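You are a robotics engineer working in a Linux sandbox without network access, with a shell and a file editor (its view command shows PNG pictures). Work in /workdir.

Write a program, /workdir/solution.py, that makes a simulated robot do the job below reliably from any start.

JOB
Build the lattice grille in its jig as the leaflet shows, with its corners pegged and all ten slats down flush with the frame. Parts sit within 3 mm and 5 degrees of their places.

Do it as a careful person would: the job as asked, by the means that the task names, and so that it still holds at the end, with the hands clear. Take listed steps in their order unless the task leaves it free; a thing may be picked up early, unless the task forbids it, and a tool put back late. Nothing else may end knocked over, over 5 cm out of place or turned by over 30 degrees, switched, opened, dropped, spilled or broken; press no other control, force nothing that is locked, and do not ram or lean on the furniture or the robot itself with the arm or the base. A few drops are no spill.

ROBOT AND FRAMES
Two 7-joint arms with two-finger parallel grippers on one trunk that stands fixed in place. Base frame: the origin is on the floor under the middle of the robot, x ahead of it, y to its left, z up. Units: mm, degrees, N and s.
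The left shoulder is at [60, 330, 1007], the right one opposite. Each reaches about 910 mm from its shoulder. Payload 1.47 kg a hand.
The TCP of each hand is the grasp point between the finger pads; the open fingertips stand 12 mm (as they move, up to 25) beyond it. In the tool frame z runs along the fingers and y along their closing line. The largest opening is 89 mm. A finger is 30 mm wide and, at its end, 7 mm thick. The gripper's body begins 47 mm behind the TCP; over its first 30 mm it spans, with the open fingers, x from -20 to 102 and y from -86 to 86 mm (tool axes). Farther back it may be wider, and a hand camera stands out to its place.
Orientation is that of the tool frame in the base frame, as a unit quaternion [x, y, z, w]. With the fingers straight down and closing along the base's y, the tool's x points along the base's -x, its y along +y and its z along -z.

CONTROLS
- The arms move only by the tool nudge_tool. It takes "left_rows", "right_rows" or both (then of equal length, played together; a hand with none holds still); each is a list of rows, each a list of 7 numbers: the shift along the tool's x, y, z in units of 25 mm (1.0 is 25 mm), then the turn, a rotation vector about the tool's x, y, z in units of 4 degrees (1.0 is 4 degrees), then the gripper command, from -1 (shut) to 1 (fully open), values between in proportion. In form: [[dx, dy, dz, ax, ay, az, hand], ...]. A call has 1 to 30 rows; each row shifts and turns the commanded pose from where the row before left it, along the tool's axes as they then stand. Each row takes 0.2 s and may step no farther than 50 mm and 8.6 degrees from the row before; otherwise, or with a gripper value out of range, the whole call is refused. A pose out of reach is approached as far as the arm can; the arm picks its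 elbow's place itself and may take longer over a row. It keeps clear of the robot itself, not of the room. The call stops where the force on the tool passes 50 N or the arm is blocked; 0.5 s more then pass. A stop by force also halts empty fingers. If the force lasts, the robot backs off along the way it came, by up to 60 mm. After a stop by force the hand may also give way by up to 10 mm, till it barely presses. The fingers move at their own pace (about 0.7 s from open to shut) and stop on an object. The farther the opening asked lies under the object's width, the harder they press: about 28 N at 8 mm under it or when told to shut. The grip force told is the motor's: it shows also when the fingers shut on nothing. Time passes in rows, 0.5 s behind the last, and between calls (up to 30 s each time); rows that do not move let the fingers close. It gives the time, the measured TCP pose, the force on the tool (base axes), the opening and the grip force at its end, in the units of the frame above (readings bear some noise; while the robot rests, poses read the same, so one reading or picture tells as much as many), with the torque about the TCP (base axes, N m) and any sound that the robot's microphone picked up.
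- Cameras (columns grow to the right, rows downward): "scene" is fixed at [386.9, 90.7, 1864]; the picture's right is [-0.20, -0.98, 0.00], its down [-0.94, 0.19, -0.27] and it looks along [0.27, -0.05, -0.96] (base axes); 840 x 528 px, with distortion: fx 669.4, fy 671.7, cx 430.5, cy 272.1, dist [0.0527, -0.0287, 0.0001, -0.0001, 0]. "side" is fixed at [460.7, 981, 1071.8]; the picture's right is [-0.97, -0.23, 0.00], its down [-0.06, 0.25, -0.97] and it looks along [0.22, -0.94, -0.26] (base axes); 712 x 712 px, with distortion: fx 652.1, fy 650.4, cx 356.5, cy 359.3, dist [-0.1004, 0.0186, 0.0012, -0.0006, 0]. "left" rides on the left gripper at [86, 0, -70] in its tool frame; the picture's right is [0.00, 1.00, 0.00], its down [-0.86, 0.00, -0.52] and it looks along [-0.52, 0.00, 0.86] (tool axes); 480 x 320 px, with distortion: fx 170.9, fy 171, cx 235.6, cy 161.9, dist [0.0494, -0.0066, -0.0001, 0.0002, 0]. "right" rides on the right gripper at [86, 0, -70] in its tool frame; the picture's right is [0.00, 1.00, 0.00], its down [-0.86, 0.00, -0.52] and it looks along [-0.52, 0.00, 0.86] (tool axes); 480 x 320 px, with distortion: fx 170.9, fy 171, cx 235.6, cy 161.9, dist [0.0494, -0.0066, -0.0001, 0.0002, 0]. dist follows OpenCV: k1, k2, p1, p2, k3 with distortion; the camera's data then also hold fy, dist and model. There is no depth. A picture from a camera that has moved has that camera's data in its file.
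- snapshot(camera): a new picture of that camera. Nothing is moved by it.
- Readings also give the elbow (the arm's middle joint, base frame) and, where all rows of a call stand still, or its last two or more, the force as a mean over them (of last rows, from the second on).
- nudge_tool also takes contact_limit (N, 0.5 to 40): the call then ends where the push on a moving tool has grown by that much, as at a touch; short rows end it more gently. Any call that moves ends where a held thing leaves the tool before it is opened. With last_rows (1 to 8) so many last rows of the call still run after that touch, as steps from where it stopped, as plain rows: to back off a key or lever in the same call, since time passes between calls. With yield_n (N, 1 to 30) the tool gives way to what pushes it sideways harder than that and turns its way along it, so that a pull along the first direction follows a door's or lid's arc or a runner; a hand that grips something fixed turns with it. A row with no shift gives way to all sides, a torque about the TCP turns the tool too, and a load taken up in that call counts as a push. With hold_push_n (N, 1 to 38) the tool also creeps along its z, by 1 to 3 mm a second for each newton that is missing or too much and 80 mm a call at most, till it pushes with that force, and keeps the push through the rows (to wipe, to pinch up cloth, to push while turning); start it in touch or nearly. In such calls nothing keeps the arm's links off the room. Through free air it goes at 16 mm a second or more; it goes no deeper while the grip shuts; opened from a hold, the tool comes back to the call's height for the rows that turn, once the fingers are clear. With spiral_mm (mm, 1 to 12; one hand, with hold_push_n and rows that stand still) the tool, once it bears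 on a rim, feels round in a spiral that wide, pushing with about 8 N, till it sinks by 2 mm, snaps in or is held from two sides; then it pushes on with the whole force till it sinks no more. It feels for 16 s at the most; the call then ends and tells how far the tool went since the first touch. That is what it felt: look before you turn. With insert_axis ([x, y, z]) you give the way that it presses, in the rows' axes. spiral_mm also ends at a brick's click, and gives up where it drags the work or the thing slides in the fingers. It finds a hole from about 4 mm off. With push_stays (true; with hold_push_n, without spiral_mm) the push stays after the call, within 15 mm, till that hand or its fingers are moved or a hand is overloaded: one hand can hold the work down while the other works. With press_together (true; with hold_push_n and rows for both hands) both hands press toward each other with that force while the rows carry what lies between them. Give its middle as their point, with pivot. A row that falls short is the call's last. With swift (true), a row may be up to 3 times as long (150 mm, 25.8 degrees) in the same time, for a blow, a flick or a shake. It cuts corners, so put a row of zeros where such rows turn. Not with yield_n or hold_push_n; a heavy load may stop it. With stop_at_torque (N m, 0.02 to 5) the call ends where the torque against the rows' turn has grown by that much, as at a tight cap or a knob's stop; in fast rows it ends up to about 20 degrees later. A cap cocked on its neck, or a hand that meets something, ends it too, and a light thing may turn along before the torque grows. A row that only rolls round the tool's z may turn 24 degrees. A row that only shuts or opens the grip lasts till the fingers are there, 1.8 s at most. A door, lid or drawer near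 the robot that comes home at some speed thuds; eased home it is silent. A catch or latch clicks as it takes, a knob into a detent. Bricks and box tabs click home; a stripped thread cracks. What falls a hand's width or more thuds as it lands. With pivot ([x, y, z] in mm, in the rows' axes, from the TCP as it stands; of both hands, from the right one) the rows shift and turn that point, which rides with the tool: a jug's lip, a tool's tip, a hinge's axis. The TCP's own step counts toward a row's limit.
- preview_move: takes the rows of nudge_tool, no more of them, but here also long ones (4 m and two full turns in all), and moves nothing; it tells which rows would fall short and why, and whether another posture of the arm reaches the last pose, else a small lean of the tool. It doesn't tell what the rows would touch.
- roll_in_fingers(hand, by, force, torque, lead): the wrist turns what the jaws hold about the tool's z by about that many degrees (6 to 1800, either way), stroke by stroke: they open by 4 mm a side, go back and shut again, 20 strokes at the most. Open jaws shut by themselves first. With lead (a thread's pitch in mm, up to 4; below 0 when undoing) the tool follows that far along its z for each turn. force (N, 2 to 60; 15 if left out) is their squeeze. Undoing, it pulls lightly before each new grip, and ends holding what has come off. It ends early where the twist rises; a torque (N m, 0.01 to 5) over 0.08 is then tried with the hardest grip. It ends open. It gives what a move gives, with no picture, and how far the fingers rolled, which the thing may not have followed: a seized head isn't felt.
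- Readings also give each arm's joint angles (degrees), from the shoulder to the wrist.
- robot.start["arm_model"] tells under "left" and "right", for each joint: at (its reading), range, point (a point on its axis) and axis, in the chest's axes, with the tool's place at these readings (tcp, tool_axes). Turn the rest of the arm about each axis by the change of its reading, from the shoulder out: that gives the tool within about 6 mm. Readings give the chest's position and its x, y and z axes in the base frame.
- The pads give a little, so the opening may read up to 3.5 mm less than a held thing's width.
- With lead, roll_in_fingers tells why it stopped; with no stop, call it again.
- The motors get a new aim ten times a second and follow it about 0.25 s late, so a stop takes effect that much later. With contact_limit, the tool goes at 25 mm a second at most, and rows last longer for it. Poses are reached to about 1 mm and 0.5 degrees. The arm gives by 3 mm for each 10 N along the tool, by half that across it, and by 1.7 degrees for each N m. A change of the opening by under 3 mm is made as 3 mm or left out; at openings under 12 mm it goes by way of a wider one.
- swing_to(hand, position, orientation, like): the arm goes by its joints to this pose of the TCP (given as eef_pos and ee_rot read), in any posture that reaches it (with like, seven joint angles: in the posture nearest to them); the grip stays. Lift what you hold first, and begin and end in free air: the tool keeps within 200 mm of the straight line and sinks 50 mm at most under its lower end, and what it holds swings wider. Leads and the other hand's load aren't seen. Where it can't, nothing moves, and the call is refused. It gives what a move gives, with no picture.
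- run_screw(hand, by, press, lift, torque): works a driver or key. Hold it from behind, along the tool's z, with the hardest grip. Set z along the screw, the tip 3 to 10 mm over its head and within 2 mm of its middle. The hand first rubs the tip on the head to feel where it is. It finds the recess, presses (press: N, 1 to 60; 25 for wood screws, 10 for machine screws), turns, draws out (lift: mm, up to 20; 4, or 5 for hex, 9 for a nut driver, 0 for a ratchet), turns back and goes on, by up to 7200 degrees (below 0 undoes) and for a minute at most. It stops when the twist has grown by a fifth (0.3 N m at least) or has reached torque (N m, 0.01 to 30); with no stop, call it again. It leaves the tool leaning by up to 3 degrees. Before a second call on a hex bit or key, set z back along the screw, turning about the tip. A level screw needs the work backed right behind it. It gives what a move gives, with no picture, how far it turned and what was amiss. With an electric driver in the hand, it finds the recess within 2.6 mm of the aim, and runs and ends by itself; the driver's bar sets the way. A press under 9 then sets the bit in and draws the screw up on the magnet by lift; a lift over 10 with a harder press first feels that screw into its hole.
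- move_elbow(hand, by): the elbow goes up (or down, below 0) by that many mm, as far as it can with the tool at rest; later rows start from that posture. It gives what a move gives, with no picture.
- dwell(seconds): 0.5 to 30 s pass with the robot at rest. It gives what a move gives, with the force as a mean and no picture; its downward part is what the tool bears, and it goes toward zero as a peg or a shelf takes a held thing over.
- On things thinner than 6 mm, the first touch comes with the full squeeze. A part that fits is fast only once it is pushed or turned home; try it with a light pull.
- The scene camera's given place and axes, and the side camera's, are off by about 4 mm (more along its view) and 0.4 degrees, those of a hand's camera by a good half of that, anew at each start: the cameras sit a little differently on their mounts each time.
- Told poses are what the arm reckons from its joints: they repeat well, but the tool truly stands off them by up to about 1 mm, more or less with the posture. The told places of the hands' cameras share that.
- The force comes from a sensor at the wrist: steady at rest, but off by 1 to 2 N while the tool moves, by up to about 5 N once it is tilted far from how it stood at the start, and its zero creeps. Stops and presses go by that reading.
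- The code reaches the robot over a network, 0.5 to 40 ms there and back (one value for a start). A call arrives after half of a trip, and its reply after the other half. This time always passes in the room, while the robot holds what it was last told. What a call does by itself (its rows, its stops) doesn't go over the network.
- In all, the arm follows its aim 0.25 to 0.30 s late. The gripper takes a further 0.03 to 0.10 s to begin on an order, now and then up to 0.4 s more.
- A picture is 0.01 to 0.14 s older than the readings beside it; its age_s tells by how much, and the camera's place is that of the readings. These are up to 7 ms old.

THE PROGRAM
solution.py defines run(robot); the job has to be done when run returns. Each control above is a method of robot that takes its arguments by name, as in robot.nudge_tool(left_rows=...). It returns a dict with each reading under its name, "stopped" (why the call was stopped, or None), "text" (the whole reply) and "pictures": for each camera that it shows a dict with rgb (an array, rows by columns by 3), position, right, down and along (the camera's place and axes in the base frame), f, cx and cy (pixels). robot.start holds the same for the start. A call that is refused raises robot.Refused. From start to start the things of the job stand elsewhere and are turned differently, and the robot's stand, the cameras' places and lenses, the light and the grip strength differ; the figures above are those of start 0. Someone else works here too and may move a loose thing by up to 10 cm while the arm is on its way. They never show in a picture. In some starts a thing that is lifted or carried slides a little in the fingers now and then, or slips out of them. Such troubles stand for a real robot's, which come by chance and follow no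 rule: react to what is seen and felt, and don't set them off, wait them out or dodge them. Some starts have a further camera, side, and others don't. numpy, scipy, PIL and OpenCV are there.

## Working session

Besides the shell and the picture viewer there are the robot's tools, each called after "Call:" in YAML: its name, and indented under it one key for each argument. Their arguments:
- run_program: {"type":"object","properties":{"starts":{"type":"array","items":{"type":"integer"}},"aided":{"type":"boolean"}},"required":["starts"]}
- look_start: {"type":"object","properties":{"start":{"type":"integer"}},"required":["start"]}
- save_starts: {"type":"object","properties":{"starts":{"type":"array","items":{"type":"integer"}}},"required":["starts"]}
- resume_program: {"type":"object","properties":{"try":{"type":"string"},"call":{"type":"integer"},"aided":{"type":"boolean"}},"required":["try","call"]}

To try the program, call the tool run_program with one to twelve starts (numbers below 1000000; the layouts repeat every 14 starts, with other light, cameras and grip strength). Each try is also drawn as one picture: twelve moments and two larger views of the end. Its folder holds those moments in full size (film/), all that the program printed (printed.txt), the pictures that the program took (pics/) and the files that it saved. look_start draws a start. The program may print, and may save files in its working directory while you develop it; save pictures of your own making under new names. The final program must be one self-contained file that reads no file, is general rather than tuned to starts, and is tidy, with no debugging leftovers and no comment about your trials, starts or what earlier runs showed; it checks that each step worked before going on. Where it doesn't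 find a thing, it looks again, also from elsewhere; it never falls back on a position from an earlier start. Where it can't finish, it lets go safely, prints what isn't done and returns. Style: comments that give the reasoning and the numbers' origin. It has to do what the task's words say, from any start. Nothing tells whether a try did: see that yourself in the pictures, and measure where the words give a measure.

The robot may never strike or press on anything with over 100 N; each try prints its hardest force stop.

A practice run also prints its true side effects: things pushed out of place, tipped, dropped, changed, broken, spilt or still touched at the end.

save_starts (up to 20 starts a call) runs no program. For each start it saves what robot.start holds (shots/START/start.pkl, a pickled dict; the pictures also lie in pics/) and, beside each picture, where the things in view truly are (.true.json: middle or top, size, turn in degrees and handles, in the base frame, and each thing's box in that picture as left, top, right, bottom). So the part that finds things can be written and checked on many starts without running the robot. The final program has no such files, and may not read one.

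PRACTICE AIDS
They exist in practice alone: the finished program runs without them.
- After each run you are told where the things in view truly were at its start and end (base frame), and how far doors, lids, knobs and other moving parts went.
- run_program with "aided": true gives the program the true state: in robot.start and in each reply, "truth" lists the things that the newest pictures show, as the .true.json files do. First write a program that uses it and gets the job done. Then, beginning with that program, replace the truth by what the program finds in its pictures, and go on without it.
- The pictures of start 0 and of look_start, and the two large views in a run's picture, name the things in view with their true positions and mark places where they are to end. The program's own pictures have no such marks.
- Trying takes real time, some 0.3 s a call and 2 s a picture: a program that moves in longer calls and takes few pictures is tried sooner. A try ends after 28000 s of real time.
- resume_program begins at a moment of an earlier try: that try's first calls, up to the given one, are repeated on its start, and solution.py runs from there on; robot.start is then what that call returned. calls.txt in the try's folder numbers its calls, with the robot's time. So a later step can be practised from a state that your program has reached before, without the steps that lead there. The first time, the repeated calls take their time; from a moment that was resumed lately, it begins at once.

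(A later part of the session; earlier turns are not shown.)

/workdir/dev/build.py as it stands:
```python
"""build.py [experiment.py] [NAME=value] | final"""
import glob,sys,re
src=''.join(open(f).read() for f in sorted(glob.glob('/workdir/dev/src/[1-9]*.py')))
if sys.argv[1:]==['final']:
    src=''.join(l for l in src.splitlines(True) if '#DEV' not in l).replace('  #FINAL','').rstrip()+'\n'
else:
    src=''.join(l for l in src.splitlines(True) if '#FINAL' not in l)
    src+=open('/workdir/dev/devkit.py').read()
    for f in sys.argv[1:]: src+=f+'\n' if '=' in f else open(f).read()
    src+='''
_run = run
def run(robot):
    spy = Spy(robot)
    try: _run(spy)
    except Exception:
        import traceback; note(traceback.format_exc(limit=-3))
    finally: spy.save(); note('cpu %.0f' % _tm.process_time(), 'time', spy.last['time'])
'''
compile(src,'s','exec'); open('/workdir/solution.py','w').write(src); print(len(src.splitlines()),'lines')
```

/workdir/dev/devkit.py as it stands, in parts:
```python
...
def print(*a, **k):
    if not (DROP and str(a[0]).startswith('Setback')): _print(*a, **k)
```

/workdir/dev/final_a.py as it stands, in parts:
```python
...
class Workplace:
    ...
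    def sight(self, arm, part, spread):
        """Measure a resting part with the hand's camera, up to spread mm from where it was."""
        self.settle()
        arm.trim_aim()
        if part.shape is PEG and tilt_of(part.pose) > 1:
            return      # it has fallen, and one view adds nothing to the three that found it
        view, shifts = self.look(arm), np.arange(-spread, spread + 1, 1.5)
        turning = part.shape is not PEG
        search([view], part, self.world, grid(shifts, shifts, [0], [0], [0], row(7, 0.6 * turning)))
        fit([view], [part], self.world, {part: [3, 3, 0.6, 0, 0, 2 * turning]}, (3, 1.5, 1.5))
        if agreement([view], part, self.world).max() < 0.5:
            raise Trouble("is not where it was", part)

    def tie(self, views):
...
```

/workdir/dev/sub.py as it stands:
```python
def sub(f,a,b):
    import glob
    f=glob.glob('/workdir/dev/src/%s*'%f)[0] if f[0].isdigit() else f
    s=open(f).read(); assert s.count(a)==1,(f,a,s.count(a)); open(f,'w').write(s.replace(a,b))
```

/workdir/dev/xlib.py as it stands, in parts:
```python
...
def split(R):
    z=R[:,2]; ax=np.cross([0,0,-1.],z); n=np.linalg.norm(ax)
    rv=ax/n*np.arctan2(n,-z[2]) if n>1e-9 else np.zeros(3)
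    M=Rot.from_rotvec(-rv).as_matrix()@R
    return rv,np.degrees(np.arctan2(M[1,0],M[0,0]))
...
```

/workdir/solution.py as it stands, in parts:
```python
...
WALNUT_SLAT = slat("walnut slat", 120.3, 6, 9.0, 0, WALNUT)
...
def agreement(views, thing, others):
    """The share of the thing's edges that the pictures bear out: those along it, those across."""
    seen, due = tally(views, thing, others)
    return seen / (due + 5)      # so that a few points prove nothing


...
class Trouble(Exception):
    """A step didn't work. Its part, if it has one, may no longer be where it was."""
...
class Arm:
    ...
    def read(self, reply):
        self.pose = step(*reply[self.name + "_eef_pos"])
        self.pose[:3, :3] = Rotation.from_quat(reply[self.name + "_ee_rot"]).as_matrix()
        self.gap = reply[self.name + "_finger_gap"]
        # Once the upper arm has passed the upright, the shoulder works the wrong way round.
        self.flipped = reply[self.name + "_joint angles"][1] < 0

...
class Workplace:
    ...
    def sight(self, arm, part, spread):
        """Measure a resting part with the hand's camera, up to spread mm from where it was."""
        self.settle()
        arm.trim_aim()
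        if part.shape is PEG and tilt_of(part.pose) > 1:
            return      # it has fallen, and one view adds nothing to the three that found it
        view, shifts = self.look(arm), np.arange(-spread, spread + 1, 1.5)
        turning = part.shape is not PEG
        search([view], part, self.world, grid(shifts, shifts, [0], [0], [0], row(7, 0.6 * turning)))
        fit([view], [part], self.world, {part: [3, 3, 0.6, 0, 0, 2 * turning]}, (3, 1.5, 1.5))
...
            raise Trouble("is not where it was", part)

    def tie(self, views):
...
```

```bash
cd /workdir/dev; python - <<'E'
from sub import sub
sub('70','''        if agreement([view], part, self.world).max() < 0.5:
            raise Trouble("is not where it was", part)
''','''        # Moved lengthwise, only its ends and notches would tell; a walnut slat shows too few.
        along, across = agreement([view], part, self.world)
        if max(along, across) < 0.5 or across < 0.3 and part.shape is not WALNUT_SLAT:
            raise Trouble("is not where it was", part)
''')
E
python build.py final; cd ..; awk 'length>100' solution.py; grep -n "DEV\|note(\|VERBOSE\|AIMERR\|truth\|open(\|UPTO\|checkpoint" solution.py; python -m pyflakes solution.py 2>&1 | head; sed -n 1,130p solution.py
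```

```text
1986 lines
python3.13: No module named pyflakes
"""Builds the lattice grille in its jig, in the leaflet's order.

Two rails, two stiles on their laps, four corner pegs, six maple slats with
the notches up, four walnut slats with the notches down.

The scene camera finds the things on the bench. The joints have only 0.4 mm of
play, which is less than the cameras' mounts and the arms are off. So the hands'
cameras are calibrated on the jig, and each part is measured against the jig by
both of them while it hangs over its seat. Once let go, it is measured again and
pressed down if it stands proud. Every approach to anything stops at a light touch.
A part that has slipped or was moved is searched for and taken again, however it lies.
"""

import collections
import functools
import itertools

import cv2
import numpy as np
from scipy.ndimage import gaussian_filter1d
from scipy.spatial.transform import Rotation

# ---------------------------------------------------------------------------
# Poses: 4 x 4 matrices in the base frame, mm and degrees
# ---------------------------------------------------------------------------

inv = np.linalg.inv
norm = np.linalg.norm


def step(x=0.0, y=0.0, z=0.0, rx=0.0, ry=0.0, rz=0.0):
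    """The pose with this origin and this rotation vector."""
    pose = np.eye(4)
    pose[:3, :3] = cv2.Rodrigues(np.radians([rx, ry, rz]))[0]
    pose[:3, 3] = x, y, z
    return pose


def between(a, b):
    """The six numbers of the step that leads from a to b, in a's axes."""
    d = inv(a) @ b
    return np.r_[d[:3, 3], Rotation.from_matrix(d[:3, :3]).as_rotvec(degrees=True)]


def apply(pose, points):
    """The points as the pose, or each of a stack of poses, places them."""
    shift = pose[:3, 3] if pose.ndim == 2 else pose[..., None, :3, 3]
    return np.asarray(points) @ pose[..., :3, :3].swapaxes(-1, -2) + shift


def raised(pose, height):
    return step(z=height) @ pose


def stepped(pose, frame, six):
    """The pose after a step that is given in the axes of another frame."""
    return frame @ step(*six) @ inv(frame) @ pose


def heading(vector):
    return np.degrees(np.arctan2(vector[1], vector[0]))


def wrapped(angle):
    return (angle + 180) % 360 - 180


def unit(v):
    return v / np.maximum(norm(v, axis=-1, keepdims=True), 1e-9)


def dot(a, b):
    return (a * b).sum(-1)


def tilt_of(pose):
    return np.degrees(np.arccos(np.clip(pose[..., 2, 2], -1, 1)))


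def grid(*axes):
    return np.array(list(itertools.product(*axes)), float)


def row(count, pitch):
    """Evenly spaced places, centred on zero."""
    return (np.arange(count) - (count - 1) / 2) * pitch


# ---------------------------------------------------------------------------
# The things: sizes were measured by fitting these models to close pictures
# ---------------------------------------------------------------------------

BENCH_Z = 740.0       # the bench top; the jig's fit corrects it
BENCH_FRONT = 530.0   # its front edge is at most this far ahead
LEAFLET = 930.0       # and the leaflet's foot at least this far
PITCH = 33.4          # from slat to slat, both ways
BAR_WIDTH, BAR_HEIGHT, LAP = 24.0, 28.0, 14.0
SLAT_WIDTH, SLAT_HEIGHT = 8.0, 24.0
NOTCH = 8.8           # so a slat has 0.4 mm of play to each side
RAIL_X, STILE_Y = 91.4, 125.0   # the frame's centre lines in the jig
BOARD, STOP_HEIGHT = 8.8, 9.4
RACK_PITCH, RACK_FLOOR = 38.0, 6.0
PEG_PITCH, PEG_FLOOR, SHANK, SHANK_WIDTH = 46.0, 3.0, 24.0, 7.2

# Colours of upward faces under middling light; only their ratios are used.
(GREEN, OAK, SHADED_OAK, PLY, BLUE, MAPLE, WALNUT, RACK_WOOD, PINE, EBONY, HOLE) = range(11)
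COLOURS = np.array([(74, 86, 68), (158, 125, 74), (100, 78, 45), (128, 104, 65), (72, 93, 103),
                    (190, 178, 140), (86, 68, 51), (103, 85, 57), (183, 161, 105), (74, 68, 58),
                    (50, 36, 22)], np.float32)
SIDE_SHADE = 0.55     # upright faces get about half the light
CIRCLE = np.array([step(rz=angle)[:3, 0] for angle in row(24, 15)])


class Boxes:
    """A shape made of boxes (x0, x1, y0, y1, z0, z1, colour) and bored holes.

    Its origin is the middle of its underside; x runs along its length.
    """

    def __init__(self, name, boxes, holes=(), turns=(0,)):
        self.name, self.holes, self.turns = name, holes, turns
        self.boxes = boxes = np.array(boxes, float)
        self.low, self.high = np.sort(boxes[:, :6].reshape(-1, 3, 2)).transpose(2, 0, 1)
        self.colours = boxes[:, 6].astype(int)
        self.bounds = np.array([self.low.min(0), self.high.max(0)])
        self.size = self.bounds[1] - self.bounds[0]
        self.outline = None

    def contains(self, points, margin=0.0):
        points = points[:, None]
```

```bash
cd /workdir; cp solution.py dev/final_b.py; cat > /tmp/lint.py <<'E'
import ast,builtins,symtable,collections,re
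s=open('/workdir/solution.py').read(); t=symtable.symtable(s,'s','exec')
top={x.get_name() for x in t.get_symbols() if x.is_assigned() or x.is_imported() or x.is_namespace()}
def walk(b):
    for x in b.get_symbols():
        n=x.get_name()
        if x.is_global() and x.is_referenced() and n not in top and not hasattr(builtins,n): print('undefined',b.get_name(),n)
        if b.get_type()=='function' and x.is_local() and not x.is_referenced() and n not in('_','.0') and not any(n in [y.get_name() for y in c.get_symbols()] for c in b.get_children()): print('unused',b.get_name(),n)
    for c in b.get_children(): walk(c)
walk(t)
w=collections.Counter(re.findall(r'\w+',s))
for n in ast.walk(ast.parse(s)):
    if isinstance(n,(ast.FunctionDef,ast.ClassDef)) and w[n.name]<2: print('never used',n.name)
print([n for n in top if w[n]<2])
E
python /tmp/lint.py
```

```text
unused edges eye
unused edges spots
unused contains out
unused contains z
unused frame_bar lap_z
unused loaded part
unused gripper_shape margin
unused flow here
unused flow local
unused better_turn middle
unused guess from_middle
unused tilts pivot
unused fingertip_poses arm
unused fingertip_poses way
unused best_push tried
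unused best_push near
unused besides thing
unused add shape
unused true_seat end
unused clues earlier
unused lay_down point
unused vacancies self
unused places seats
unused places others
never used run
never used __len__
['run']
```

Call:
run_program:
  starts: [76,77,78,79,80,81,82]

```text
start 76: the program ran to its end; ended at 999 s after 653 calls; force stops 0; side effects: none; picture: runs/039_start76/film.png
truly, at the start (base frame, mm): long frame rail middle [711.0, 219.0, 754.0], turned -2.0 degrees; short frame stile middle [823.0, -298.0, 754.0], turned -91.0 degrees; long frame rail middle [715.0, 267.0, 754.0], turned -1.0 degrees; short frame stile middle [884.0, -247.0, 754.0], turned -93.0 degrees; maple slat middle [563.0, -263.0, 758.0], turned -98.0 degrees; maple slat middle [600.0, -268.0, 758.0], turned -98.0 degrees; maple slat middle [638.0, -274.0, 758.0], turned -98.0 degrees; maple slat middle [676.0, -279.0, 758.0], turned -98.0 degrees; maple slat middle [713.0, -284.0, 758.0], turned -98.0 degrees; maple slat middle [751.0, -289.0, 758.0], turned -98.0 degrees; walnut slat middle [717.0, 448.0, 758.0], turned 11.0 degrees; walnut slat middle [724.0, 411.0, 758.0], turned 11.0 degrees; walnut slat middle [731.0, 374.0, 758.0], turned 11.0 degrees; walnut slat middle [739.0, 337.0, 758.0], turned 11.0 degrees; corner peg middle [561.0, 62.0, 761.0], turned -91.0 degrees; corner peg middle [560.0, 16.0, 761.0], turned -91.0 degrees
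truly, at the end (base frame, mm): long frame rail middle [644.0, 20.0, 763.0], turned -90.0 degrees; short frame stile middle [735.0, 145.0, 763.0], turned -180.0 degrees; long frame rail middle [827.0, 19.0, 763.0], turned 90.0 degrees; short frame stile middle [736.0, -106.0, 763.0], turned 0.0 degrees; maple slat middle [735.0, -64.0, 765.0], turned 180.0 degrees; maple slat middle [735.0, -31.0, 765.0], turned 180.0 degrees; maple slat middle [735.0, 3.0, 765.0], turned 0.0 degrees; maple slat middle [735.0, 36.0, 765.0], turned 180.0 degrees; maple slat middle [735.0, 69.0, 765.0], turned 180.0 degrees; maple slat middle [735.0, 103.0, 765.0], turned 180.0 degrees; walnut slat middle [785.0, 19.0, 765.0], turned -90.0 degrees; walnut slat middle [752.0, 19.0, 765.0], turned -90.0 degrees; walnut slat middle [718.0, 19.0, 765.0], turned -90.0 degrees; walnut slat middle [685.0, 19.0, 765.0], turned -90.0 degrees; corner peg middle [643.0, 145.0, 771.0], turned -179.0 degrees; corner peg middle [644.0, -106.0, 771.0], turned 180.0 degrees
The grille is built: frame pegged, all ten slats flush.

start 77: the program ran to its end; ended at 1039 s after 664 calls; force stops 0; side effects: none; picture: runs/039_start77/film.png
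truly, at the start (base frame, mm): long frame rail middle [758.0, 222.0, 754.0], turned -2.0 degrees; short frame stile middle [795.0, -257.0, 754.0], turned -90.0 degrees; long frame rail middle [724.0, 271.0, 754.0], turned 0.0 degrees; short frame stile middle [862.0, -299.0, 754.0], turned -78.0 degrees; maple slat middle [558.0, -287.0, 758.0], turned -91.0 degrees; maple slat middle [596.0, -288.0, 758.0], turned -91.0 degrees; maple slat middle [634.0, -288.0, 758.0], turned -91.0 degrees; maple slat middle [672.0, -289.0, 758.0], turned -91.0 degrees; maple slat middle [710.0, -290.0, 758.0], turned -91.0 degrees; maple slat middle [748.0, -290.0, 758.0], turned -91.0 degrees; walnut slat middle [685.0, 477.0, 758.0], turned 24.0 degrees; walnut slat middle [701.0, 443.0, 758.0], turned 24.0 degrees; walnut slat middle [717.0, 408.0, 758.0], turned 24.0 degrees; walnut slat middle [732.0, 374.0, 758.0], turned 24.0 degrees; corner peg middle [549.0, 120.0, 761.0], turned -79.0 degrees; corner peg middle [557.0, 75.0, 761.0], turned -79.0 degrees
truly, at the end (base frame, mm): long frame rail middle [643.0, 20.0, 763.0], turned -90.0 degrees; short frame stile middle [735.0, 145.0, 763.0], turned 180.0 degrees; long frame rail middle [826.0, 19.0, 763.0], turned 90.0 degrees; short frame stile middle [735.0, -105.0, 763.0], turned 0.0 degrees; maple slat middle [735.0, -64.0, 765.0], turned 180.0 degrees; maple slat middle [735.0, -30.0, 765.0], turned 180.0 degrees; maple slat middle [735.0, 3.0, 765.0], turned 0.0 degrees; maple slat middle [735.0, 36.0, 765.0], turned 180.0 degrees; maple slat middle [735.0, 70.0, 765.0], turned 180.0 degrees; maple slat middle [735.0, 103.0, 765.0], turned 180.0 degrees; walnut slat middle [785.0, 19.0, 765.0], turned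 -90.0 degrees; walnut slat middle [752.0, 20.0, 765.0], turned -90.0 degrees; walnut slat middle [718.0, 20.0, 765.0], turned -90.0 degrees; walnut slat middle [685.0, 20.0, 765.0], turned 90.0 degrees; corner peg middle [643.0, 145.0, 771.0], turned 179.0 degrees; corner peg middle [643.0, -105.0, 771.0], turned -145.0 degrees
The grille is built: frame pegged, all ten slats flush.

start 78: the program ran to its end; ended at 1053 s after 697 calls; force stops 0; side effects: none; picture: runs/039_start78/film.png
truly, at the start (base frame, mm): long frame rail middle [702.0, 221.0, 754.0], turned 4.0 degrees; short frame stile middle [798.0, -304.0, 754.0], turned -86.0 degrees; long frame rail middle [705.0, 276.0, 754.0], turned -1.0 degrees; short frame stile middle [861.0, -291.0, 754.0], turned -92.0 degrees; maple slat middle [549.0, -257.0, 758.0], turned -103.0 degrees; maple slat middle [586.0, -265.0, 758.0], turned -103.0 degrees; maple slat middle [623.0, -274.0, 758.0], turned -103.0 degrees; maple slat middle [660.0, -283.0, 758.0], turned -103.0 degrees; maple slat middle [697.0, -292.0, 758.0], turned -103.0 degrees; maple slat middle [734.0, -301.0, 758.0], turned -103.0 degrees; walnut slat middle [688.0, 457.0, 758.0], turned 18.0 degrees; walnut slat middle [700.0, 421.0, 758.0], turned 18.0 degrees; walnut slat middle [712.0, 385.0, 758.0], turned 18.0 degrees; walnut slat middle [724.0, 349.0, 758.0], turned 18.0 degrees; corner peg middle [564.0, 31.0, 761.0], turned -93.0 degrees; corner peg middle [561.0, -15.0, 761.0], turned -93.0 degrees
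truly, at the end (base frame, mm): long frame rail middle [643.0, 19.0, 763.0], turned -90.0 degrees; short frame stile middle [734.0, 145.0, 763.0], turned -180.0 degrees; long frame rail middle [826.0, 20.0, 763.0], turned 90.0 degrees; short frame stile middle [734.0, -105.0, 763.0], turned 0.0 degrees; maple slat middle [734.0, -64.0, 765.0], turned -180.0 degrees; maple slat middle [734.0, -30.0, 765.0], turned 0.0 degrees; maple slat middle [734.0, 3.0, 765.0], turned -180.0 degrees; maple slat middle [734.0, 36.0, 765.0], turned -180.0 degrees; maple slat middle [734.0, 70.0, 765.0], turned -180.0 degrees; maple slat middle [734.0, 103.0, 765.0], turned -180.0 degrees; walnut slat middle [784.0, 20.0, 765.0], turned -90.0 degrees; walnut slat middle [750.0, 20.0, 765.0], turned -90.0 degrees; walnut slat middle [717.0, 20.0, 765.0], turned -90.0 degrees; walnut slat middle [684.0, 19.0, 765.0], turned 90.0 degrees; corner peg middle [643.0, 145.0, 771.0], turned 180.0 degrees; corner peg middle [643.0, -106.0, 771.0], turned 179.0 degrees
The grille is built: frame pegged, all ten slats flush.

start 79: the program ran to its end; ended at 1350 s after 879 calls; force stops 0; side effects: none; picture: runs/039_start79/film.png
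truly, at the start (base frame, mm): long frame rail middle [682.0, 224.0, 754.0], turned 4.0 degrees; short frame stile middle [811.0, -299.0, 754.0], turned -86.0 degrees; long frame rail middle [719.0, 283.0, 754.0], turned 1.0 degrees; short frame stile middle [900.0, -301.0, 754.0], turned -89.0 degrees; maple slat middle [559.0, -311.0, 758.0], turned -88.0 degrees; maple slat middle [597.0, -310.0, 758.0], turned -88.0 degrees; maple slat middle [635.0, -308.0, 758.0], turned -88.0 degrees; maple slat middle [673.0, -307.0, 758.0], turned -88.0 degrees; maple slat middle [711.0, -305.0, 758.0], turned -88.0 degrees; maple slat middle [749.0, -304.0, 758.0], turned -88.0 degrees; walnut slat middle [669.0, 449.0, 758.0], turned 5.0 degrees; walnut slat middle [672.0, 411.0, 758.0], turned 5.0 degrees; walnut slat middle [675.0, 374.0, 758.0], turned 5.0 degrees; walnut slat middle [679.0, 336.0, 758.0], turned 5.0 degrees; corner peg middle [551.0, 47.0, 761.0], turned -85.0 degrees; corner peg middle [554.0, 1.0, 761.0], turned -85.0 degrees
truly, at the end (base frame, mm): long frame rail middle [643.0, 19.0, 763.0], turned -90.0 degrees; short frame stile middle [734.0, 145.0, 763.0], turned 180.0 degrees; long frame rail middle [826.0, 19.0, 763.0], turned 90.0 degrees; short frame stile middle [735.0, -106.0, 763.0], turned 0.0 degrees; maple slat middle [735.0, -64.0, 765.0], turned 180.0 degrees; maple slat middle [735.0, -31.0, 765.0], turned 0.0 degrees; maple slat middle [734.0, 2.0, 765.0], turned 0.0 degrees; maple slat middle [734.0, 36.0, 765.0], turned 180.0 degrees; maple slat middle [734.0, 69.0, 765.0], turned 180.0 degrees; maple slat middle [734.0, 102.0, 765.0], turned 180.0 degrees; walnut slat middle [785.0, 19.0, 765.0], turned -90.0 degrees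; walnut slat middle [751.0, 19.0, 765.0], turned -90.0 degrees; walnut slat middle [718.0, 19.0, 765.0], turned -90.0 degrees; walnut slat middle [684.0, 19.0, 765.0], turned 90.0 degrees; corner peg middle [643.0, 145.0, 771.0], turned 169.0 degrees; corner peg middle [643.0, -106.0, 771.0], turned -180.0 degrees
Setback: the maple slat has slipped out of the fingers.
Setback: the walnut slat doesn't go into its seat.
The grille is built: frame pegged, all ten slats flush.

start 80: the program ran to its end; ended at 1212 s after 750 calls; force stops 0; side effects: none; picture: runs/039_start80/film.png
truly, at the start (base frame, mm): long frame rail middle [726.0, 207.0, 754.0], turned 0.0 degrees; short frame stile middle [797.0, -272.0, 754.0], turned -91.0 degrees; long frame rail middle [747.0, 262.0, 754.0], turned 0.0 degrees; short frame stile middle [855.0, -257.0, 754.0], turned -81.0 degrees; maple slat middle [550.0, -286.0, 758.0], turned -82.0 degrees; maple slat middle [588.0, -281.0, 758.0], turned -82.0 degrees; maple slat middle [626.0, -276.0, 758.0], turned -82.0 degrees; maple slat middle [663.0, -271.0, 758.0], turned -82.0 degrees; maple slat middle [701.0, -265.0, 758.0], turned -82.0 degrees; maple slat middle [739.0, -260.0, 758.0], turned -82.0 degrees; walnut slat middle [699.0, 466.0, 758.0], turned -9.0 degrees; walnut slat middle [693.0, 429.0, 758.0], turned -9.0 degrees; walnut slat middle [687.0, 391.0, 758.0], turned -9.0 degrees; walnut slat middle [681.0, 354.0, 758.0], turned -9.0 degrees; corner peg middle [566.0, 21.0, 761.0], turned -87.0 degrees; corner peg middle [568.0, -25.0, 761.0], turned -87.0 degrees
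truly, at the end (base frame, mm): long frame rail middle [827.0, 20.0, 763.0], turned 90.0 degrees; short frame stile middle [735.0, 145.0, 763.0], turned 180.0 degrees; long frame rail middle [643.0, 20.0, 763.0], turned -90.0 degrees; short frame stile middle [735.0, -105.0, 763.0], turned 0.0 degrees; maple slat middle [735.0, -64.0, 765.0], turned 0.0 degrees; maple slat middle [735.0, -30.0, 765.0], turned 0.0 degrees; maple slat middle [735.0, 3.0, 765.0], turned 180.0 degrees; maple slat middle [735.0, 37.0, 765.0], turned 180.0 degrees; maple slat middle [735.0, 70.0, 765.0], turned 180.0 degrees; maple slat middle [735.0, 103.0, 765.0], turned 0.0 degrees; walnut slat middle [685.0, 20.0, 765.0], turned -90.0 degrees; walnut slat middle [718.0, 20.0, 765.0], turned -90.0 degrees; walnut slat middle [751.0, 20.0, 765.0], turned -90.0 degrees; walnut slat middle [785.0, 20.0, 765.0], turned -90.0 degrees; corner peg middle [643.0, 145.0, 771.0], turned 179.0 degrees; corner peg middle [643.0, -105.0, 771.0], turned -162.0 degrees
Setback: the maple slat has slipped out of the fingers.
Setback: the walnut slat has slipped out of the fingers.
The grille is built: frame pegged, all ten slats flush.

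start 81: the program ran to its end; ended at 1070 s after 704 calls; force stops 0; side effects: none; picture: runs/039_start81/film.png
truly, at the start (base frame, mm): long frame rail middle [717.0, 221.0, 754.0], turned -6.0 degrees; short frame stile middle [806.0, -259.0, 754.0], turned -90.0 degrees; long frame rail middle [737.0, 285.0, 754.0], turned 0.0 degrees; short frame stile middle [867.0, -298.0, 754.0], turned -96.0 degrees; maple slat middle [563.0, -252.0, 758.0], turned -94.0 degrees; maple slat middle [601.0, -255.0, 758.0], turned -94.0 degrees; maple slat middle [639.0, -257.0, 758.0], turned -94.0 degrees; maple slat middle [677.0, -260.0, 758.0], turned -94.0 degrees; maple slat middle [715.0, -263.0, 758.0], turned -94.0 degrees; maple slat middle [753.0, -265.0, 758.0], turned -94.0 degrees; walnut slat middle [723.0, 453.0, 758.0], turned -9.0 degrees; walnut slat middle [718.0, 416.0, 758.0], turned -9.0 degrees; walnut slat middle [712.0, 378.0, 758.0], turned -9.0 degrees; walnut slat middle [706.0, 341.0, 758.0], turned -9.0 degrees; corner peg middle [551.0, 150.0, 761.0], turned -90.0 degrees; corner peg middle [551.0, 104.0, 761.0], turned -90.0 degrees
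truly, at the end (base frame, mm): long frame rail middle [643.0, 20.0, 763.0], turned -90.0 degrees; short frame stile middle [734.0, 145.0, 763.0], turned -180.0 degrees; long frame rail middle [827.0, 20.0, 763.0], turned 90.0 degrees; short frame stile middle [736.0, -105.0, 763.0], turned 0.0 degrees; maple slat middle [736.0, -64.0, 765.0], turned -180.0 degrees; maple slat middle [736.0, -30.0, 765.0], turned 0.0 degrees; maple slat middle [735.0, 3.0, 765.0], turned 0.0 degrees; maple slat middle [735.0, 37.0, 765.0], turned -180.0 degrees; maple slat middle [735.0, 70.0, 765.0], turned -180.0 degrees; maple slat middle [735.0, 104.0, 765.0], turned -180.0 degrees; walnut slat middle [685.0, 20.0, 765.0], turned -90.0 degrees; walnut slat middle [718.0, 20.0, 765.0], turned -90.0 degrees; walnut slat middle [752.0, 20.0, 765.0], turned -90.0 degrees; walnut slat middle [785.0, 20.0, 765.0], turned -90.0 degrees; corner peg middle [643.0, 145.0, 771.0], turned 176.0 degrees; corner peg middle [644.0, -105.0, 771.0], turned 177.0 degrees
The grille is built: frame pegged, all ten slats flush.

start 82: the program ran to its end; ended at 1075 s after 679 calls; force stops 0; side effects: none; picture: runs/039_start82/film.png
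truly, at the start (base frame, mm): long frame rail middle [660.0, 229.0, 754.0], turned 2.0 degrees; short frame stile middle [796.0, -278.0, 754.0], turned -90.0 degrees; long frame rail middle [708.0, 291.0, 754.0], turned 2.0 degrees; short frame stile middle [899.0, -290.0, 754.0], turned -70.0 degrees; maple slat middle [558.0, -268.0, 758.0], turned -86.0 degrees; maple slat middle [596.0, -266.0, 758.0], turned -86.0 degrees; maple slat middle [634.0, -263.0, 758.0], turned -86.0 degrees; maple slat middle [672.0, -261.0, 758.0], turned -86.0 degrees; maple slat middle [710.0, -259.0, 758.0], turned -86.0 degrees; maple slat middle [748.0, -256.0, 758.0], turned -86.0 degrees; walnut slat middle [743.0, 481.0, 758.0], turned -18.0 degrees; walnut slat middle [731.0, 445.0, 758.0], turned -18.0 degrees; walnut slat middle [720.0, 409.0, 758.0], turned -18.0 degrees; walnut slat middle [708.0, 373.0, 758.0], turned -18.0 degrees; corner peg middle [563.0, 0.0, 761.0], turned -91.0 degrees; corner peg middle [562.0, -46.0, 761.0], turned -91.0 degrees
truly, at the end (base frame, mm): long frame rail middle [827.0, 20.0, 763.0], turned 90.0 degrees; short frame stile middle [734.0, 145.0, 763.0], turned -180.0 degrees; long frame rail middle [643.0, 20.0, 763.0], turned -90.0 degrees; short frame stile middle [735.0, -105.0, 763.0], turned 0.0 degrees; maple slat middle [735.0, -64.0, 765.0], turned -180.0 degrees; maple slat middle [735.0, -30.0, 765.0], turned 0.0 degrees; maple slat middle [735.0, 3.0, 765.0], turned 0.0 degrees; maple slat middle [734.0, 36.0, 765.0], turned -180.0 degrees; maple slat middle [735.0, 70.0, 765.0], turned -180.0 degrees; maple slat middle [735.0, 103.0, 765.0], turned -180.0 degrees; walnut slat middle [684.0, 20.0, 765.0], turned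 -90.0 degrees; walnut slat middle [718.0, 20.0, 765.0], turned -90.0 degrees; walnut slat middle [751.0, 20.0, 765.0], turned -90.0 degrees; walnut slat middle [785.0, 20.0, 765.0], turned -90.0 degrees; corner peg middle [643.0, 145.0, 771.0], turned -179.0 degrees; corner peg middle [643.0, -105.0, 771.0], turned 180.0 degrees
The grille is built: frame pegged, all ten slats flush.
```

Call:
run_program:
  starts: [83,84,85,86,87,88,89]

```text
start 83: the program ran to its end; ended at 989 s after 669 calls; force stops 0; side effects: none; picture: runs/040_start83/film.png
truly, at the start (base frame, mm): long frame rail middle [691.0, 217.0, 754.0], turned -2.0 degrees; short frame stile middle [800.0, -310.0, 754.0], turned -84.0 degrees; long frame rail middle [707.0, 281.0, 754.0], turned 3.0 degrees; short frame stile middle [894.0, -320.0, 754.0], turned -65.0 degrees; maple slat middle [547.0, -316.0, 758.0], turned -86.0 degrees; maple slat middle [585.0, -313.0, 758.0], turned -86.0 degrees; maple slat middle [623.0, -310.0, 758.0], turned -86.0 degrees; maple slat middle [661.0, -308.0, 758.0], turned -86.0 degrees; maple slat middle [699.0, -305.0, 758.0], turned -86.0 degrees; maple slat middle [737.0, -303.0, 758.0], turned -86.0 degrees; walnut slat middle [718.0, 460.0, 758.0], turned -11.0 degrees; walnut slat middle [711.0, 423.0, 758.0], turned -11.0 degrees; walnut slat middle [703.0, 386.0, 758.0], turned -11.0 degrees; walnut slat middle [696.0, 349.0, 758.0], turned -11.0 degrees; corner peg middle [572.0, 90.0, 761.0], turned -102.0 degrees; corner peg middle [563.0, 45.0, 761.0], turned -102.0 degrees
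truly, at the end (base frame, mm): long frame rail middle [826.0, 19.0, 763.0], turned 90.0 degrees; short frame stile middle [735.0, 145.0, 763.0], turned 180.0 degrees; long frame rail middle [643.0, 20.0, 763.0], turned -90.0 degrees; short frame stile middle [735.0, -105.0, 763.0], turned 0.0 degrees; maple slat middle [735.0, -64.0, 765.0], turned 180.0 degrees; maple slat middle [735.0, -30.0, 765.0], turned 180.0 degrees; maple slat middle [735.0, 3.0, 765.0], turned 0.0 degrees; maple slat middle [735.0, 36.0, 765.0], turned 180.0 degrees; maple slat middle [735.0, 70.0, 765.0], turned 180.0 degrees; maple slat middle [735.0, 103.0, 765.0], turned 0.0 degrees; walnut slat middle [685.0, 20.0, 765.0], turned -90.0 degrees; walnut slat middle [718.0, 20.0, 765.0], turned -90.0 degrees; walnut slat middle [751.0, 20.0, 765.0], turned -90.0 degrees; walnut slat middle [785.0, 20.0, 765.0], turned -90.0 degrees; corner peg middle [643.0, 145.0, 771.0], turned 178.0 degrees; corner peg middle [643.0, -105.0, 771.0], turned 178.0 degrees
The grille is built: frame pegged, all ten slats flush.

start 84: the program ran to its end; ended at 1139 s after 724 calls; force stops 0; side effects: none; picture: runs/040_start84/film.png
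truly, at the start (base frame, mm): long frame rail middle [684.0, 205.0, 754.0], turned 2.0 degrees; short frame stile middle [800.0, -324.0, 754.0], turned -95.0 degrees; long frame rail middle [676.0, 285.0, 754.0], turned -14.0 degrees; short frame stile middle [888.0, -194.0, 754.0], turned -102.0 degrees; maple slat middle [541.0, -259.0, 758.0], turned -86.0 degrees; maple slat middle [579.0, -256.0, 758.0], turned -86.0 degrees; maple slat middle [617.0, -254.0, 758.0], turned -86.0 degrees; maple slat middle [655.0, -251.0, 758.0], turned -86.0 degrees; maple slat middle [692.0, -248.0, 758.0], turned -86.0 degrees; maple slat middle [730.0, -246.0, 758.0], turned -86.0 degrees; walnut slat middle [689.0, 482.0, 758.0], turned 6.0 degrees; walnut slat middle [694.0, 444.0, 758.0], turned 6.0 degrees; walnut slat middle [698.0, 406.0, 758.0], turned 6.0 degrees; walnut slat middle [702.0, 369.0, 758.0], turned 6.0 degrees; corner peg middle [578.0, 40.0, 761.0], turned -93.0 degrees; corner peg middle [576.0, -6.0, 761.0], turned -93.0 degrees
truly, at the end (base frame, mm): long frame rail middle [643.0, 20.0, 763.0], turned -90.0 degrees; short frame stile middle [735.0, 145.0, 763.0], turned 180.0 degrees; long frame rail middle [827.0, 20.0, 763.0], turned 90.0 degrees; short frame stile middle [735.0, -105.0, 763.0], turned 0.0 degrees; maple slat middle [735.0, -63.0, 765.0], turned -180.0 degrees; maple slat middle [735.0, -30.0, 765.0], turned 0.0 degrees; maple slat middle [735.0, 3.0, 765.0], turned -180.0 degrees; maple slat middle [735.0, 37.0, 765.0], turned 180.0 degrees; maple slat middle [735.0, 70.0, 765.0], turned -180.0 degrees; maple slat middle [735.0, 104.0, 765.0], turned 0.0 degrees; walnut slat middle [785.0, 20.0, 765.0], turned -90.0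 degrees; walnut slat middle [752.0, 20.0, 765.0], turned -90.0 degrees; walnut slat middle [718.0, 20.0, 765.0], turned -90.0 degrees; walnut slat middle [685.0, 20.0, 765.0], turned 90.0 degrees; corner peg middle [643.0, 145.0, 771.0], turned 180.0 degrees; corner peg middle [643.0, -105.0, 771.0], turned 180.0 degrees
Setback: the walnut slat has slipped out of the fingers.
The grille is built: frame pegged, all ten slats flush.

start 85: the program ran to its end; ended at 1042 s after 671 calls; force stops 0; side effects: none; picture: runs/040_start85/film.png
truly, at the start (base frame, mm): long frame rail middle [721.0, 210.0, 754.0], turned 3.0 degrees; short frame stile middle [807.0, -330.0, 754.0], turned -93.0 degrees; long frame rail middle [705.0, 273.0, 754.0], turned 2.0 degrees; short frame stile middle [876.0, -303.0, 754.0], turned -89.0 degrees; maple slat middle [540.0, -243.0, 758.0], turned -93.0 degrees; maple slat middle [578.0, -245.0, 758.0], turned -93.0 degrees; maple slat middle [616.0, -247.0, 758.0], turned -93.0 degrees; maple slat middle [654.0, -250.0, 758.0], turned -93.0 degrees; maple slat middle [691.0, -252.0, 758.0], turned -93.0 degrees; maple slat middle [729.0, -254.0, 758.0], turned -93.0 degrees; walnut slat middle [751.0, 467.0, 758.0], turned 7.0 degrees; walnut slat middle [755.0, 429.0, 758.0], turned 7.0 degrees; walnut slat middle [760.0, 391.0, 758.0], turned 7.0 degrees; walnut slat middle [764.0, 353.0, 758.0], turned 7.0 degrees; corner peg middle [538.0, 32.0, 761.0], turned -81.0 degrees; corner peg middle [545.0, -13.0, 761.0], turned -81.0 degrees
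truly, at the end (base frame, mm): long frame rail middle [827.0, 20.0, 763.0], turned 90.0 degrees; short frame stile middle [734.0, 145.0, 763.0], turned 180.0 degrees; long frame rail middle [643.0, 19.0, 763.0], turned -90.0 degrees; short frame stile middle [735.0, -105.0, 763.0], turned 0.0 degrees; maple slat middle [735.0, -64.0, 765.0], turned 180.0 degrees; maple slat middle [735.0, -31.0, 765.0], turned 180.0 degrees; maple slat middle [735.0, 3.0, 765.0], turned 0.0 degrees; maple slat middle [734.0, 36.0, 765.0], turned -180.0 degrees; maple slat middle [734.0, 70.0, 765.0], turned 180.0 degrees; maple slat middle [734.0, 103.0, 765.0], turned 0.0 degrees; walnut slat middle [784.0, 19.0, 765.0], turned -90.0 degrees; walnut slat middle [751.0, 20.0, 765.0], turned -90.0 degrees; walnut slat middle [718.0, 20.0, 765.0], turned -90.0 degrees; walnut slat middle [685.0, 19.0, 765.0], turned 90.0 degrees; corner peg middle [643.0, 145.0, 771.0], turned 180.0 degrees; corner peg middle [643.0, -105.0, 771.0], turned 180.0 degrees
Setback: the maple slat has slipped out of the fingers.
The grille is built: frame pegged, all ten slats flush.

start 86: the program ran to its end; ended at 975 s after 649 calls; force stops 0; side effects: none; picture: runs/040_start86/film.png
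truly, at the start (base frame, mm): long frame rail middle [693.0, 226.0, 754.0], turned 1.0 degrees; short frame stile middle [819.0, -279.0, 754.0], turned -89.0 degrees; long frame rail middle [762.0, 274.0, 754.0], turned 2.0 degrees; short frame stile middle [926.0, -300.0, 754.0], turned -56.0 degrees; maple slat middle [560.0, -236.0, 758.0], turned -107.0 degrees; maple slat middle [596.0, -247.0, 758.0], turned -107.0 degrees; maple slat middle [632.0, -258.0, 758.0], turned -107.0 degrees; maple slat middle [669.0, -269.0, 758.0], turned -107.0 degrees; maple slat middle [705.0, -280.0, 758.0], turned -107.0 degrees; maple slat middle [741.0, -291.0, 758.0], turned -107.0 degrees; walnut slat middle [693.0, 462.0, 758.0], turned 1.0 degrees; walnut slat middle [694.0, 424.0, 758.0], turned 1.0 degrees; walnut slat middle [695.0, 386.0, 758.0], turned 1.0 degrees; walnut slat middle [696.0, 348.0, 758.0], turned 1.0 degrees; corner peg middle [552.0, 26.0, 761.0], turned -90.0 degrees; corner peg middle [552.0, -20.0, 761.0], turned -90.0 degrees
truly, at the end (base frame, mm): long frame rail middle [643.0, 20.0, 763.0], turned -90.0 degrees; short frame stile middle [735.0, 145.0, 763.0], turned -180.0 degrees; long frame rail middle [827.0, 20.0, 763.0], turned 90.0 degrees; short frame stile middle [735.0, -106.0, 763.0], turned 0.0 degrees; maple slat middle [736.0, -64.0, 765.0], turned -180.0 degrees; maple slat middle [736.0, -30.0, 765.0], turned 0.0 degrees; maple slat middle [735.0, 3.0, 765.0], turned -180.0 degrees; maple slat middle [735.0, 36.0, 765.0], turned -180.0 degrees; maple slat middle [736.0, 70.0, 765.0], turned 0.0 degrees; maple slat middle [735.0, 103.0, 765.0], turned -180.0 degrees; walnut slat middle [786.0, 20.0, 765.0], turned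 -90.0 degrees; walnut slat middle [752.0, 20.0, 765.0], turned -90.0 degrees; walnut slat middle [719.0, 20.0, 765.0], turned -90.0 degrees; walnut slat middle [685.0, 20.0, 765.0], turned -90.0 degrees; corner peg middle [644.0, 145.0, 771.0], turned 180.0 degrees; corner peg middle [644.0, -105.0, 771.0], turned -180.0 degrees
The grille is built: frame pegged, all ten slats flush.

start 87: the program ran to its end; ended at 1060 s after 683 calls; force stops 0; side effects: none; picture: runs/040_start87/film.png
truly, at the start (base frame, mm): long frame rail middle [714.0, 220.0, 754.0], turned 5.0 degrees; short frame stile middle [825.0, -312.0, 754.0], turned -89.0 degrees; long frame rail middle [716.0, 297.0, 754.0], turned 1.0 degrees; short frame stile middle [877.0, -274.0, 754.0], turned -89.0 degrees; maple slat middle [567.0, -238.0, 758.0], turned -92.0 degrees; maple slat middle [605.0, -240.0, 758.0], turned -92.0 degrees; maple slat middle [643.0, -241.0, 758.0], turned -92.0 degrees; maple slat middle [681.0, -243.0, 758.0], turned -92.0 degrees; maple slat middle [719.0, -244.0, 758.0], turned -92.0 degrees; maple slat middle [757.0, -246.0, 758.0], turned -92.0 degrees; walnut slat middle [693.0, 484.0, 758.0], turned -19.0 degrees; walnut slat middle [681.0, 448.0, 758.0], turned -19.0 degrees; walnut slat middle [669.0, 412.0, 758.0], turned -19.0 degrees; walnut slat middle [656.0, 376.0, 758.0], turned -19.0 degrees; corner peg middle [570.0, 111.0, 761.0], turned -101.0 degrees; corner peg middle [561.0, 66.0, 761.0], turned -101.0 degrees
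truly, at the end (base frame, mm): long frame rail middle [827.0, 20.0, 763.0], turned 90.0 degrees; short frame stile middle [734.0, 144.0, 763.0], turned 180.0 degrees; long frame rail middle [643.0, 20.0, 763.0], turned -90.0 degrees; short frame stile middle [735.0, -105.0, 763.0], turned 0.0 degrees; maple slat middle [735.0, -64.0, 765.0], turned 180.0 degrees; maple slat middle [734.0, -31.0, 765.0], turned 0.0 degrees; maple slat middle [734.0, 3.0, 765.0], turned 0.0 degrees; maple slat middle [734.0, 36.0, 765.0], turned 180.0 degrees; maple slat middle [734.0, 69.0, 765.0], turned 180.0 degrees; maple slat middle [734.0, 103.0, 765.0], turned 180.0 degrees; walnut slat middle [684.0, 19.0, 765.0], turned -90.0 degrees; walnut slat middle [718.0, 20.0, 765.0], turned -90.0 degrees; walnut slat middle [751.0, 19.0, 765.0], turned -90.0 degrees; walnut slat middle [784.0, 19.0, 765.0], turned -90.0 degrees; corner peg middle [643.0, 145.0, 771.0], turned 180.0 degrees; corner peg middle [643.0, -105.0, 771.0], turned -179.0 degrees
Setback: the rail is not where it was.
The grille is built: frame pegged, all ten slats flush.

start 88: the program ran to its end; ended at 1140 s after 717 calls; force stops 0; side effects: none; picture: runs/040_start88/film.png
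truly, at the start (base frame, mm): long frame rail middle [736.0, 212.0, 754.0], turned -1.0 degrees; short frame stile middle [812.0, -329.0, 754.0], turned -93.0 degrees; long frame rail middle [780.0, 288.0, 754.0], turned 12.0 degrees; short frame stile middle [911.0, -221.0, 754.0], turned -95.0 degrees; maple slat middle [556.0, -291.0, 758.0], turned -79.0 degrees; maple slat middle [594.0, -284.0, 758.0], turned -79.0 degrees; maple slat middle [631.0, -277.0, 758.0], turned -79.0 degrees; maple slat middle [668.0, -270.0, 758.0], turned -79.0 degrees; maple slat middle [706.0, -262.0, 758.0], turned -79.0 degrees; maple slat middle [743.0, -255.0, 758.0], turned -79.0 degrees; walnut slat middle [736.0, 479.0, 758.0], turned 8.0 degrees; walnut slat middle [741.0, 441.0, 758.0], turned 8.0 degrees; walnut slat middle [746.0, 404.0, 758.0], turned 8.0 degrees; walnut slat middle [751.0, 366.0, 758.0], turned 8.0 degrees; corner peg middle [562.0, 81.0, 761.0], turned -88.0 degrees; corner peg middle [563.0, 35.0, 761.0], turned -88.0 degrees
truly, at the end (base frame, mm): long frame rail middle [643.0, 20.0, 763.0], turned -90.0 degrees; short frame stile middle [734.0, 145.0, 763.0], turned 180.0 degrees; long frame rail middle [826.0, 20.0, 763.0], turned 90.0 degrees; short frame stile middle [734.0, -105.0, 763.0], turned 0.0 degrees; maple slat middle [735.0, -63.0, 765.0], turned 180.0 degrees; maple slat middle [735.0, -30.0, 765.0], turned 0.0 degrees; maple slat middle [734.0, 3.0, 765.0], turned 180.0 degrees; maple slat middle [734.0, 37.0, 765.0], turned 0.0 degrees; maple slat middle [734.0, 70.0, 765.0], turned 180.0 degrees; maple slat middle [734.0, 104.0, 765.0], turned 180.0 degrees; walnut slat middle [784.0, 20.0, 765.0], turned -90.0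 degrees; walnut slat middle [751.0, 20.0, 765.0], turned -90.0 degrees; walnut slat middle [718.0, 20.0, 765.0], turned -90.0 degrees; walnut slat middle [684.0, 20.0, 765.0], turned 90.0 degrees; corner peg middle [643.0, 145.0, 771.0], turned 179.0 degrees; corner peg middle [643.0, -105.0, 771.0], turned 178.0 degrees
Setback: the maple slat has slipped out of the fingers.
The grille is built: frame pegged, all ten slats flush.

start 89: the program ran to its end; ended at 1213 s after 740 calls; force stops 0; side effects: none; picture: runs/040_start89/film.png
truly, at the start (base frame, mm): long frame rail middle [673.0, 220.0, 754.0], turned -6.0 degrees; short frame stile middle [802.0, -318.0, 754.0], turned -79.0 degrees; long frame rail middle [695.0, 284.0, 754.0], turned -2.0 degrees; short frame stile middle [923.0, -288.0, 754.0], turned -78.0 degrees; maple slat middle [538.0, -257.0, 758.0], turned -88.0 degrees; maple slat middle [576.0, -256.0, 758.0], turned -88.0 degrees; maple slat middle [614.0, -255.0, 758.0], turned -88.0 degrees; maple slat middle [652.0, -254.0, 758.0], turned -88.0 degrees; maple slat middle [690.0, -253.0, 758.0], turned -88.0 degrees; maple slat middle [728.0, -252.0, 758.0], turned -88.0 degrees; walnut slat middle [644.0, 460.0, 758.0], turned 5.0 degrees; walnut slat middle [648.0, 422.0, 758.0], turned 5.0 degrees; walnut slat middle [651.0, 385.0, 758.0], turned 5.0 degrees; walnut slat middle [655.0, 347.0, 758.0], turned 5.0 degrees; corner peg middle [564.0, 28.0, 761.0], turned -99.0 degrees; corner peg middle [557.0, -17.0, 761.0], turned -99.0 degrees
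truly, at the end (base frame, mm): long frame rail middle [827.0, 19.0, 763.0], turned 90.0 degrees; short frame stile middle [734.0, 145.0, 763.0], turned 180.0 degrees; long frame rail middle [643.0, 20.0, 763.0], turned -90.0 degrees; short frame stile middle [735.0, -105.0, 763.0], turned 0.0 degrees; maple slat middle [735.0, -64.0, 765.0], turned 180.0 degrees; maple slat middle [735.0, -30.0, 765.0], turned 180.0 degrees; maple slat middle [735.0, 3.0, 765.0], turned 0.0 degrees; maple slat middle [734.0, 36.0, 765.0], turned 180.0 degrees; maple slat middle [734.0, 70.0, 765.0], turned 180.0 degrees; maple slat middle [734.0, 103.0, 765.0], turned 0.0 degrees; walnut slat middle [785.0, 20.0, 765.0], turned -90.0 degrees; walnut slat middle [751.0, 20.0, 765.0], turned -90.0 degrees; walnut slat middle [718.0, 20.0, 765.0], turned -90.0 degrees; walnut slat middle [684.0, 20.0, 765.0], turned 90.0 degrees; corner peg middle [643.0, 145.0, 771.0], turned 179.0 degrees; corner peg middle [643.0, -105.0, 771.0], turned 157.0 degrees
Setback: the stile has slipped out of the fingers.
Setback: the stile has slipped out of the fingers.
The grille is built: frame pegged, all ten slats flush.
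```

```bash
cd /workdir/dev; cat pegs.py; timeout 270 python pegs.py '039_*' 125; cp out/a.png out/pegs39.png; timeout 270 python pegs.py '040_*' 125; cp out/a.png out/pegs40.png; cmp ../solution.py final_b.py && echo same; python -c "
import cv2;print(cv2.imread('out/pegs39.png').shape)"
```

```text
"""pegs.py RUNGLOB: heights of the four pegs over their seats, from a run's last pictures"""
from lib import *
tiles=[]
for d in sorted(glob.glob('/workdir/runs/'+sys.argv[1])):
    jig=Thing(JIG,step(734.8,19.8,740)); parts=[Thing(k,jig.pose@s) for k,s in SEATS]; world=[Thing(BENCH,step(z=740)),jig]+parts
    views=[]
    for f in sorted(glob.glob(d+'/pics/*t.json'),key=lambda f:int(os.path.basename(f).split('_')[0]))[-int(sys.argv[2]) if sys.argv[2:] else -75:]:
        p=json.load(open(f)); p['rgb']=cv2.imread(f[:-4]+'png')[...,::-1]; v=View(p,Offset())
        v.screens=[Thing(gripper_shape(g,2,False),v.told@inv(CAMERA)) for g in (10,60)]; views.append(v)
    out=[]
    for peg in [p for p in parts if p.shape is PEG]:
        c=peg.at(0,0,27)
        def score(v):
            w=v.pose[:3,3]-c
            return norm(w[:2])/norm(w)**3*(v.project(c)[1]<170)*bool(v.shows(v.project(c),22))*(apply(inv(v.pose),c)[2]>30)
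        best=[]
        for v in sorted(views,key=score)[::-1][:10:2]:
            if not score(v): continue
            fit([v],[jig]+parts[:4],world,{v.slop:[3,3,3,.4,.4,.4]},(7,4,2.5,1.5))
            q=Thing(PEG,peg.pose); rest=[t for t in world if t is not peg]
            search([v],q,rest,grid([0],[0],np.arange(-2,14,.5),[0],[0],[0]))
            best.append((agreement([v],q,rest).mean()*score(v)*len(Outline(v,q,rest))**.5,between(peg.pose,q.pose)[2],v))
        _,z,v=max(best,key=lambda b:b[0]); out.append(np.median([b[1] for b in best]))
        x,y=v.project(c).round().astype(int); t=cv2.resize(v.rgb[y-21:y+21,x-21:x+21,::-1].astype(np.uint8),(120,120),interpolation=cv2.INTER_CUBIC)
        t=(255*(t/255)**.7).astype(np.uint8); cv2.putText(t,d.split('start')[-1],(2,12),0,.4,(0,255,255)); tiles.append(t)
    print(d.split('/')[-1],'far',np.array(out[:2]),'near',np.array(out[2:]))
cv2.imwrite('out/a.png',mont([t for i,t in enumerate(tiles) if i%4<2],8))
039_start76 far [1. 0.] near [0.5 0.5]
039_start77 far [ 0.  -0.5] near [0. 0.]
039_start78 far [ 0.5 -0.5] near [0.  0.5]
039_start79 far [0.5 0. ] near [0. 1.]
039_start80 far [0.5 0. ] near [0.  0.5]
039_start81 far [0.5 0. ] near [0. 0.]
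039_start82 far [0.5 0.5] near [0.5 0.5]
040_start83 far [0.5 0. ] near [0. 0.]
040_start84 far [-2.  -0.5] near [0. 0.]
040_start85 far [0.5 0. ] near [0.  0.5]
040_start86 far [0.5 0. ] near [0.5 0.5]
040_start87 far [ 0.5 -0.5] near [0. 0.]
040_start88 far [0. 0.] near [0. 0.]
040_start89 far [1. 0.] near [0. 0.]
same
(240, 960, 3)
```

```bash
cd /workdir/dev; python - <<'E'
import cv2,numpy as np,glob
cv2.imwrite('out/a.png',np.vstack([cv2.imread('out/pegs39.png'),cv2.imread('out/pegs40.png')]))
t=[]
for d in sorted(glob.glob('../runs/039_*')+glob.glob('../runs/040_*')):
    f=sorted(glob.glob(d+'/film/*')); 
    im=cv2.imread(d+'/film.png'); H=im.shape[0]
    g=[x for x in f if 'end' not in x]
    im=cv2.resize(cv2.imread(g[11] if len(g)>11 else g[-1]),(420,264),interpolation=cv2.INTER_AREA); cv2.putText(im,d.split('start')[-1],(4,258),0,.6,(0,255,255),2); t.append(im)
print([x.split('/')[-1] for x in f])
t+=[np.zeros_like(t[0])]*2
cv2.imwrite('out/b.png',np.vstack([np.hstack(t[i:i+4]) for i in range(0,16,4)]))
E
grep -c "slipped" ../runs/039_*/printed.txt ../runs/040_*/printed.txt | grep -v ":0"
```

```text
['00_0s.png', '01_37s.png', '02_80s.png', '03_146s.png', '04_208s.png', '05_299s.png', '06_406s.png', '07_561s.png', '08_729s.png', '09_911s.png', '10_1066s.png', '11_1213s.png']
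../runs/039_start79/printed.txt:1
../runs/039_start80/printed.txt:2
../runs/040_start84/printed.txt:1
../runs/040_start85/printed.txt:1
../runs/040_start88/printed.txt:1
../runs/040_start89/printed.txt:2
```

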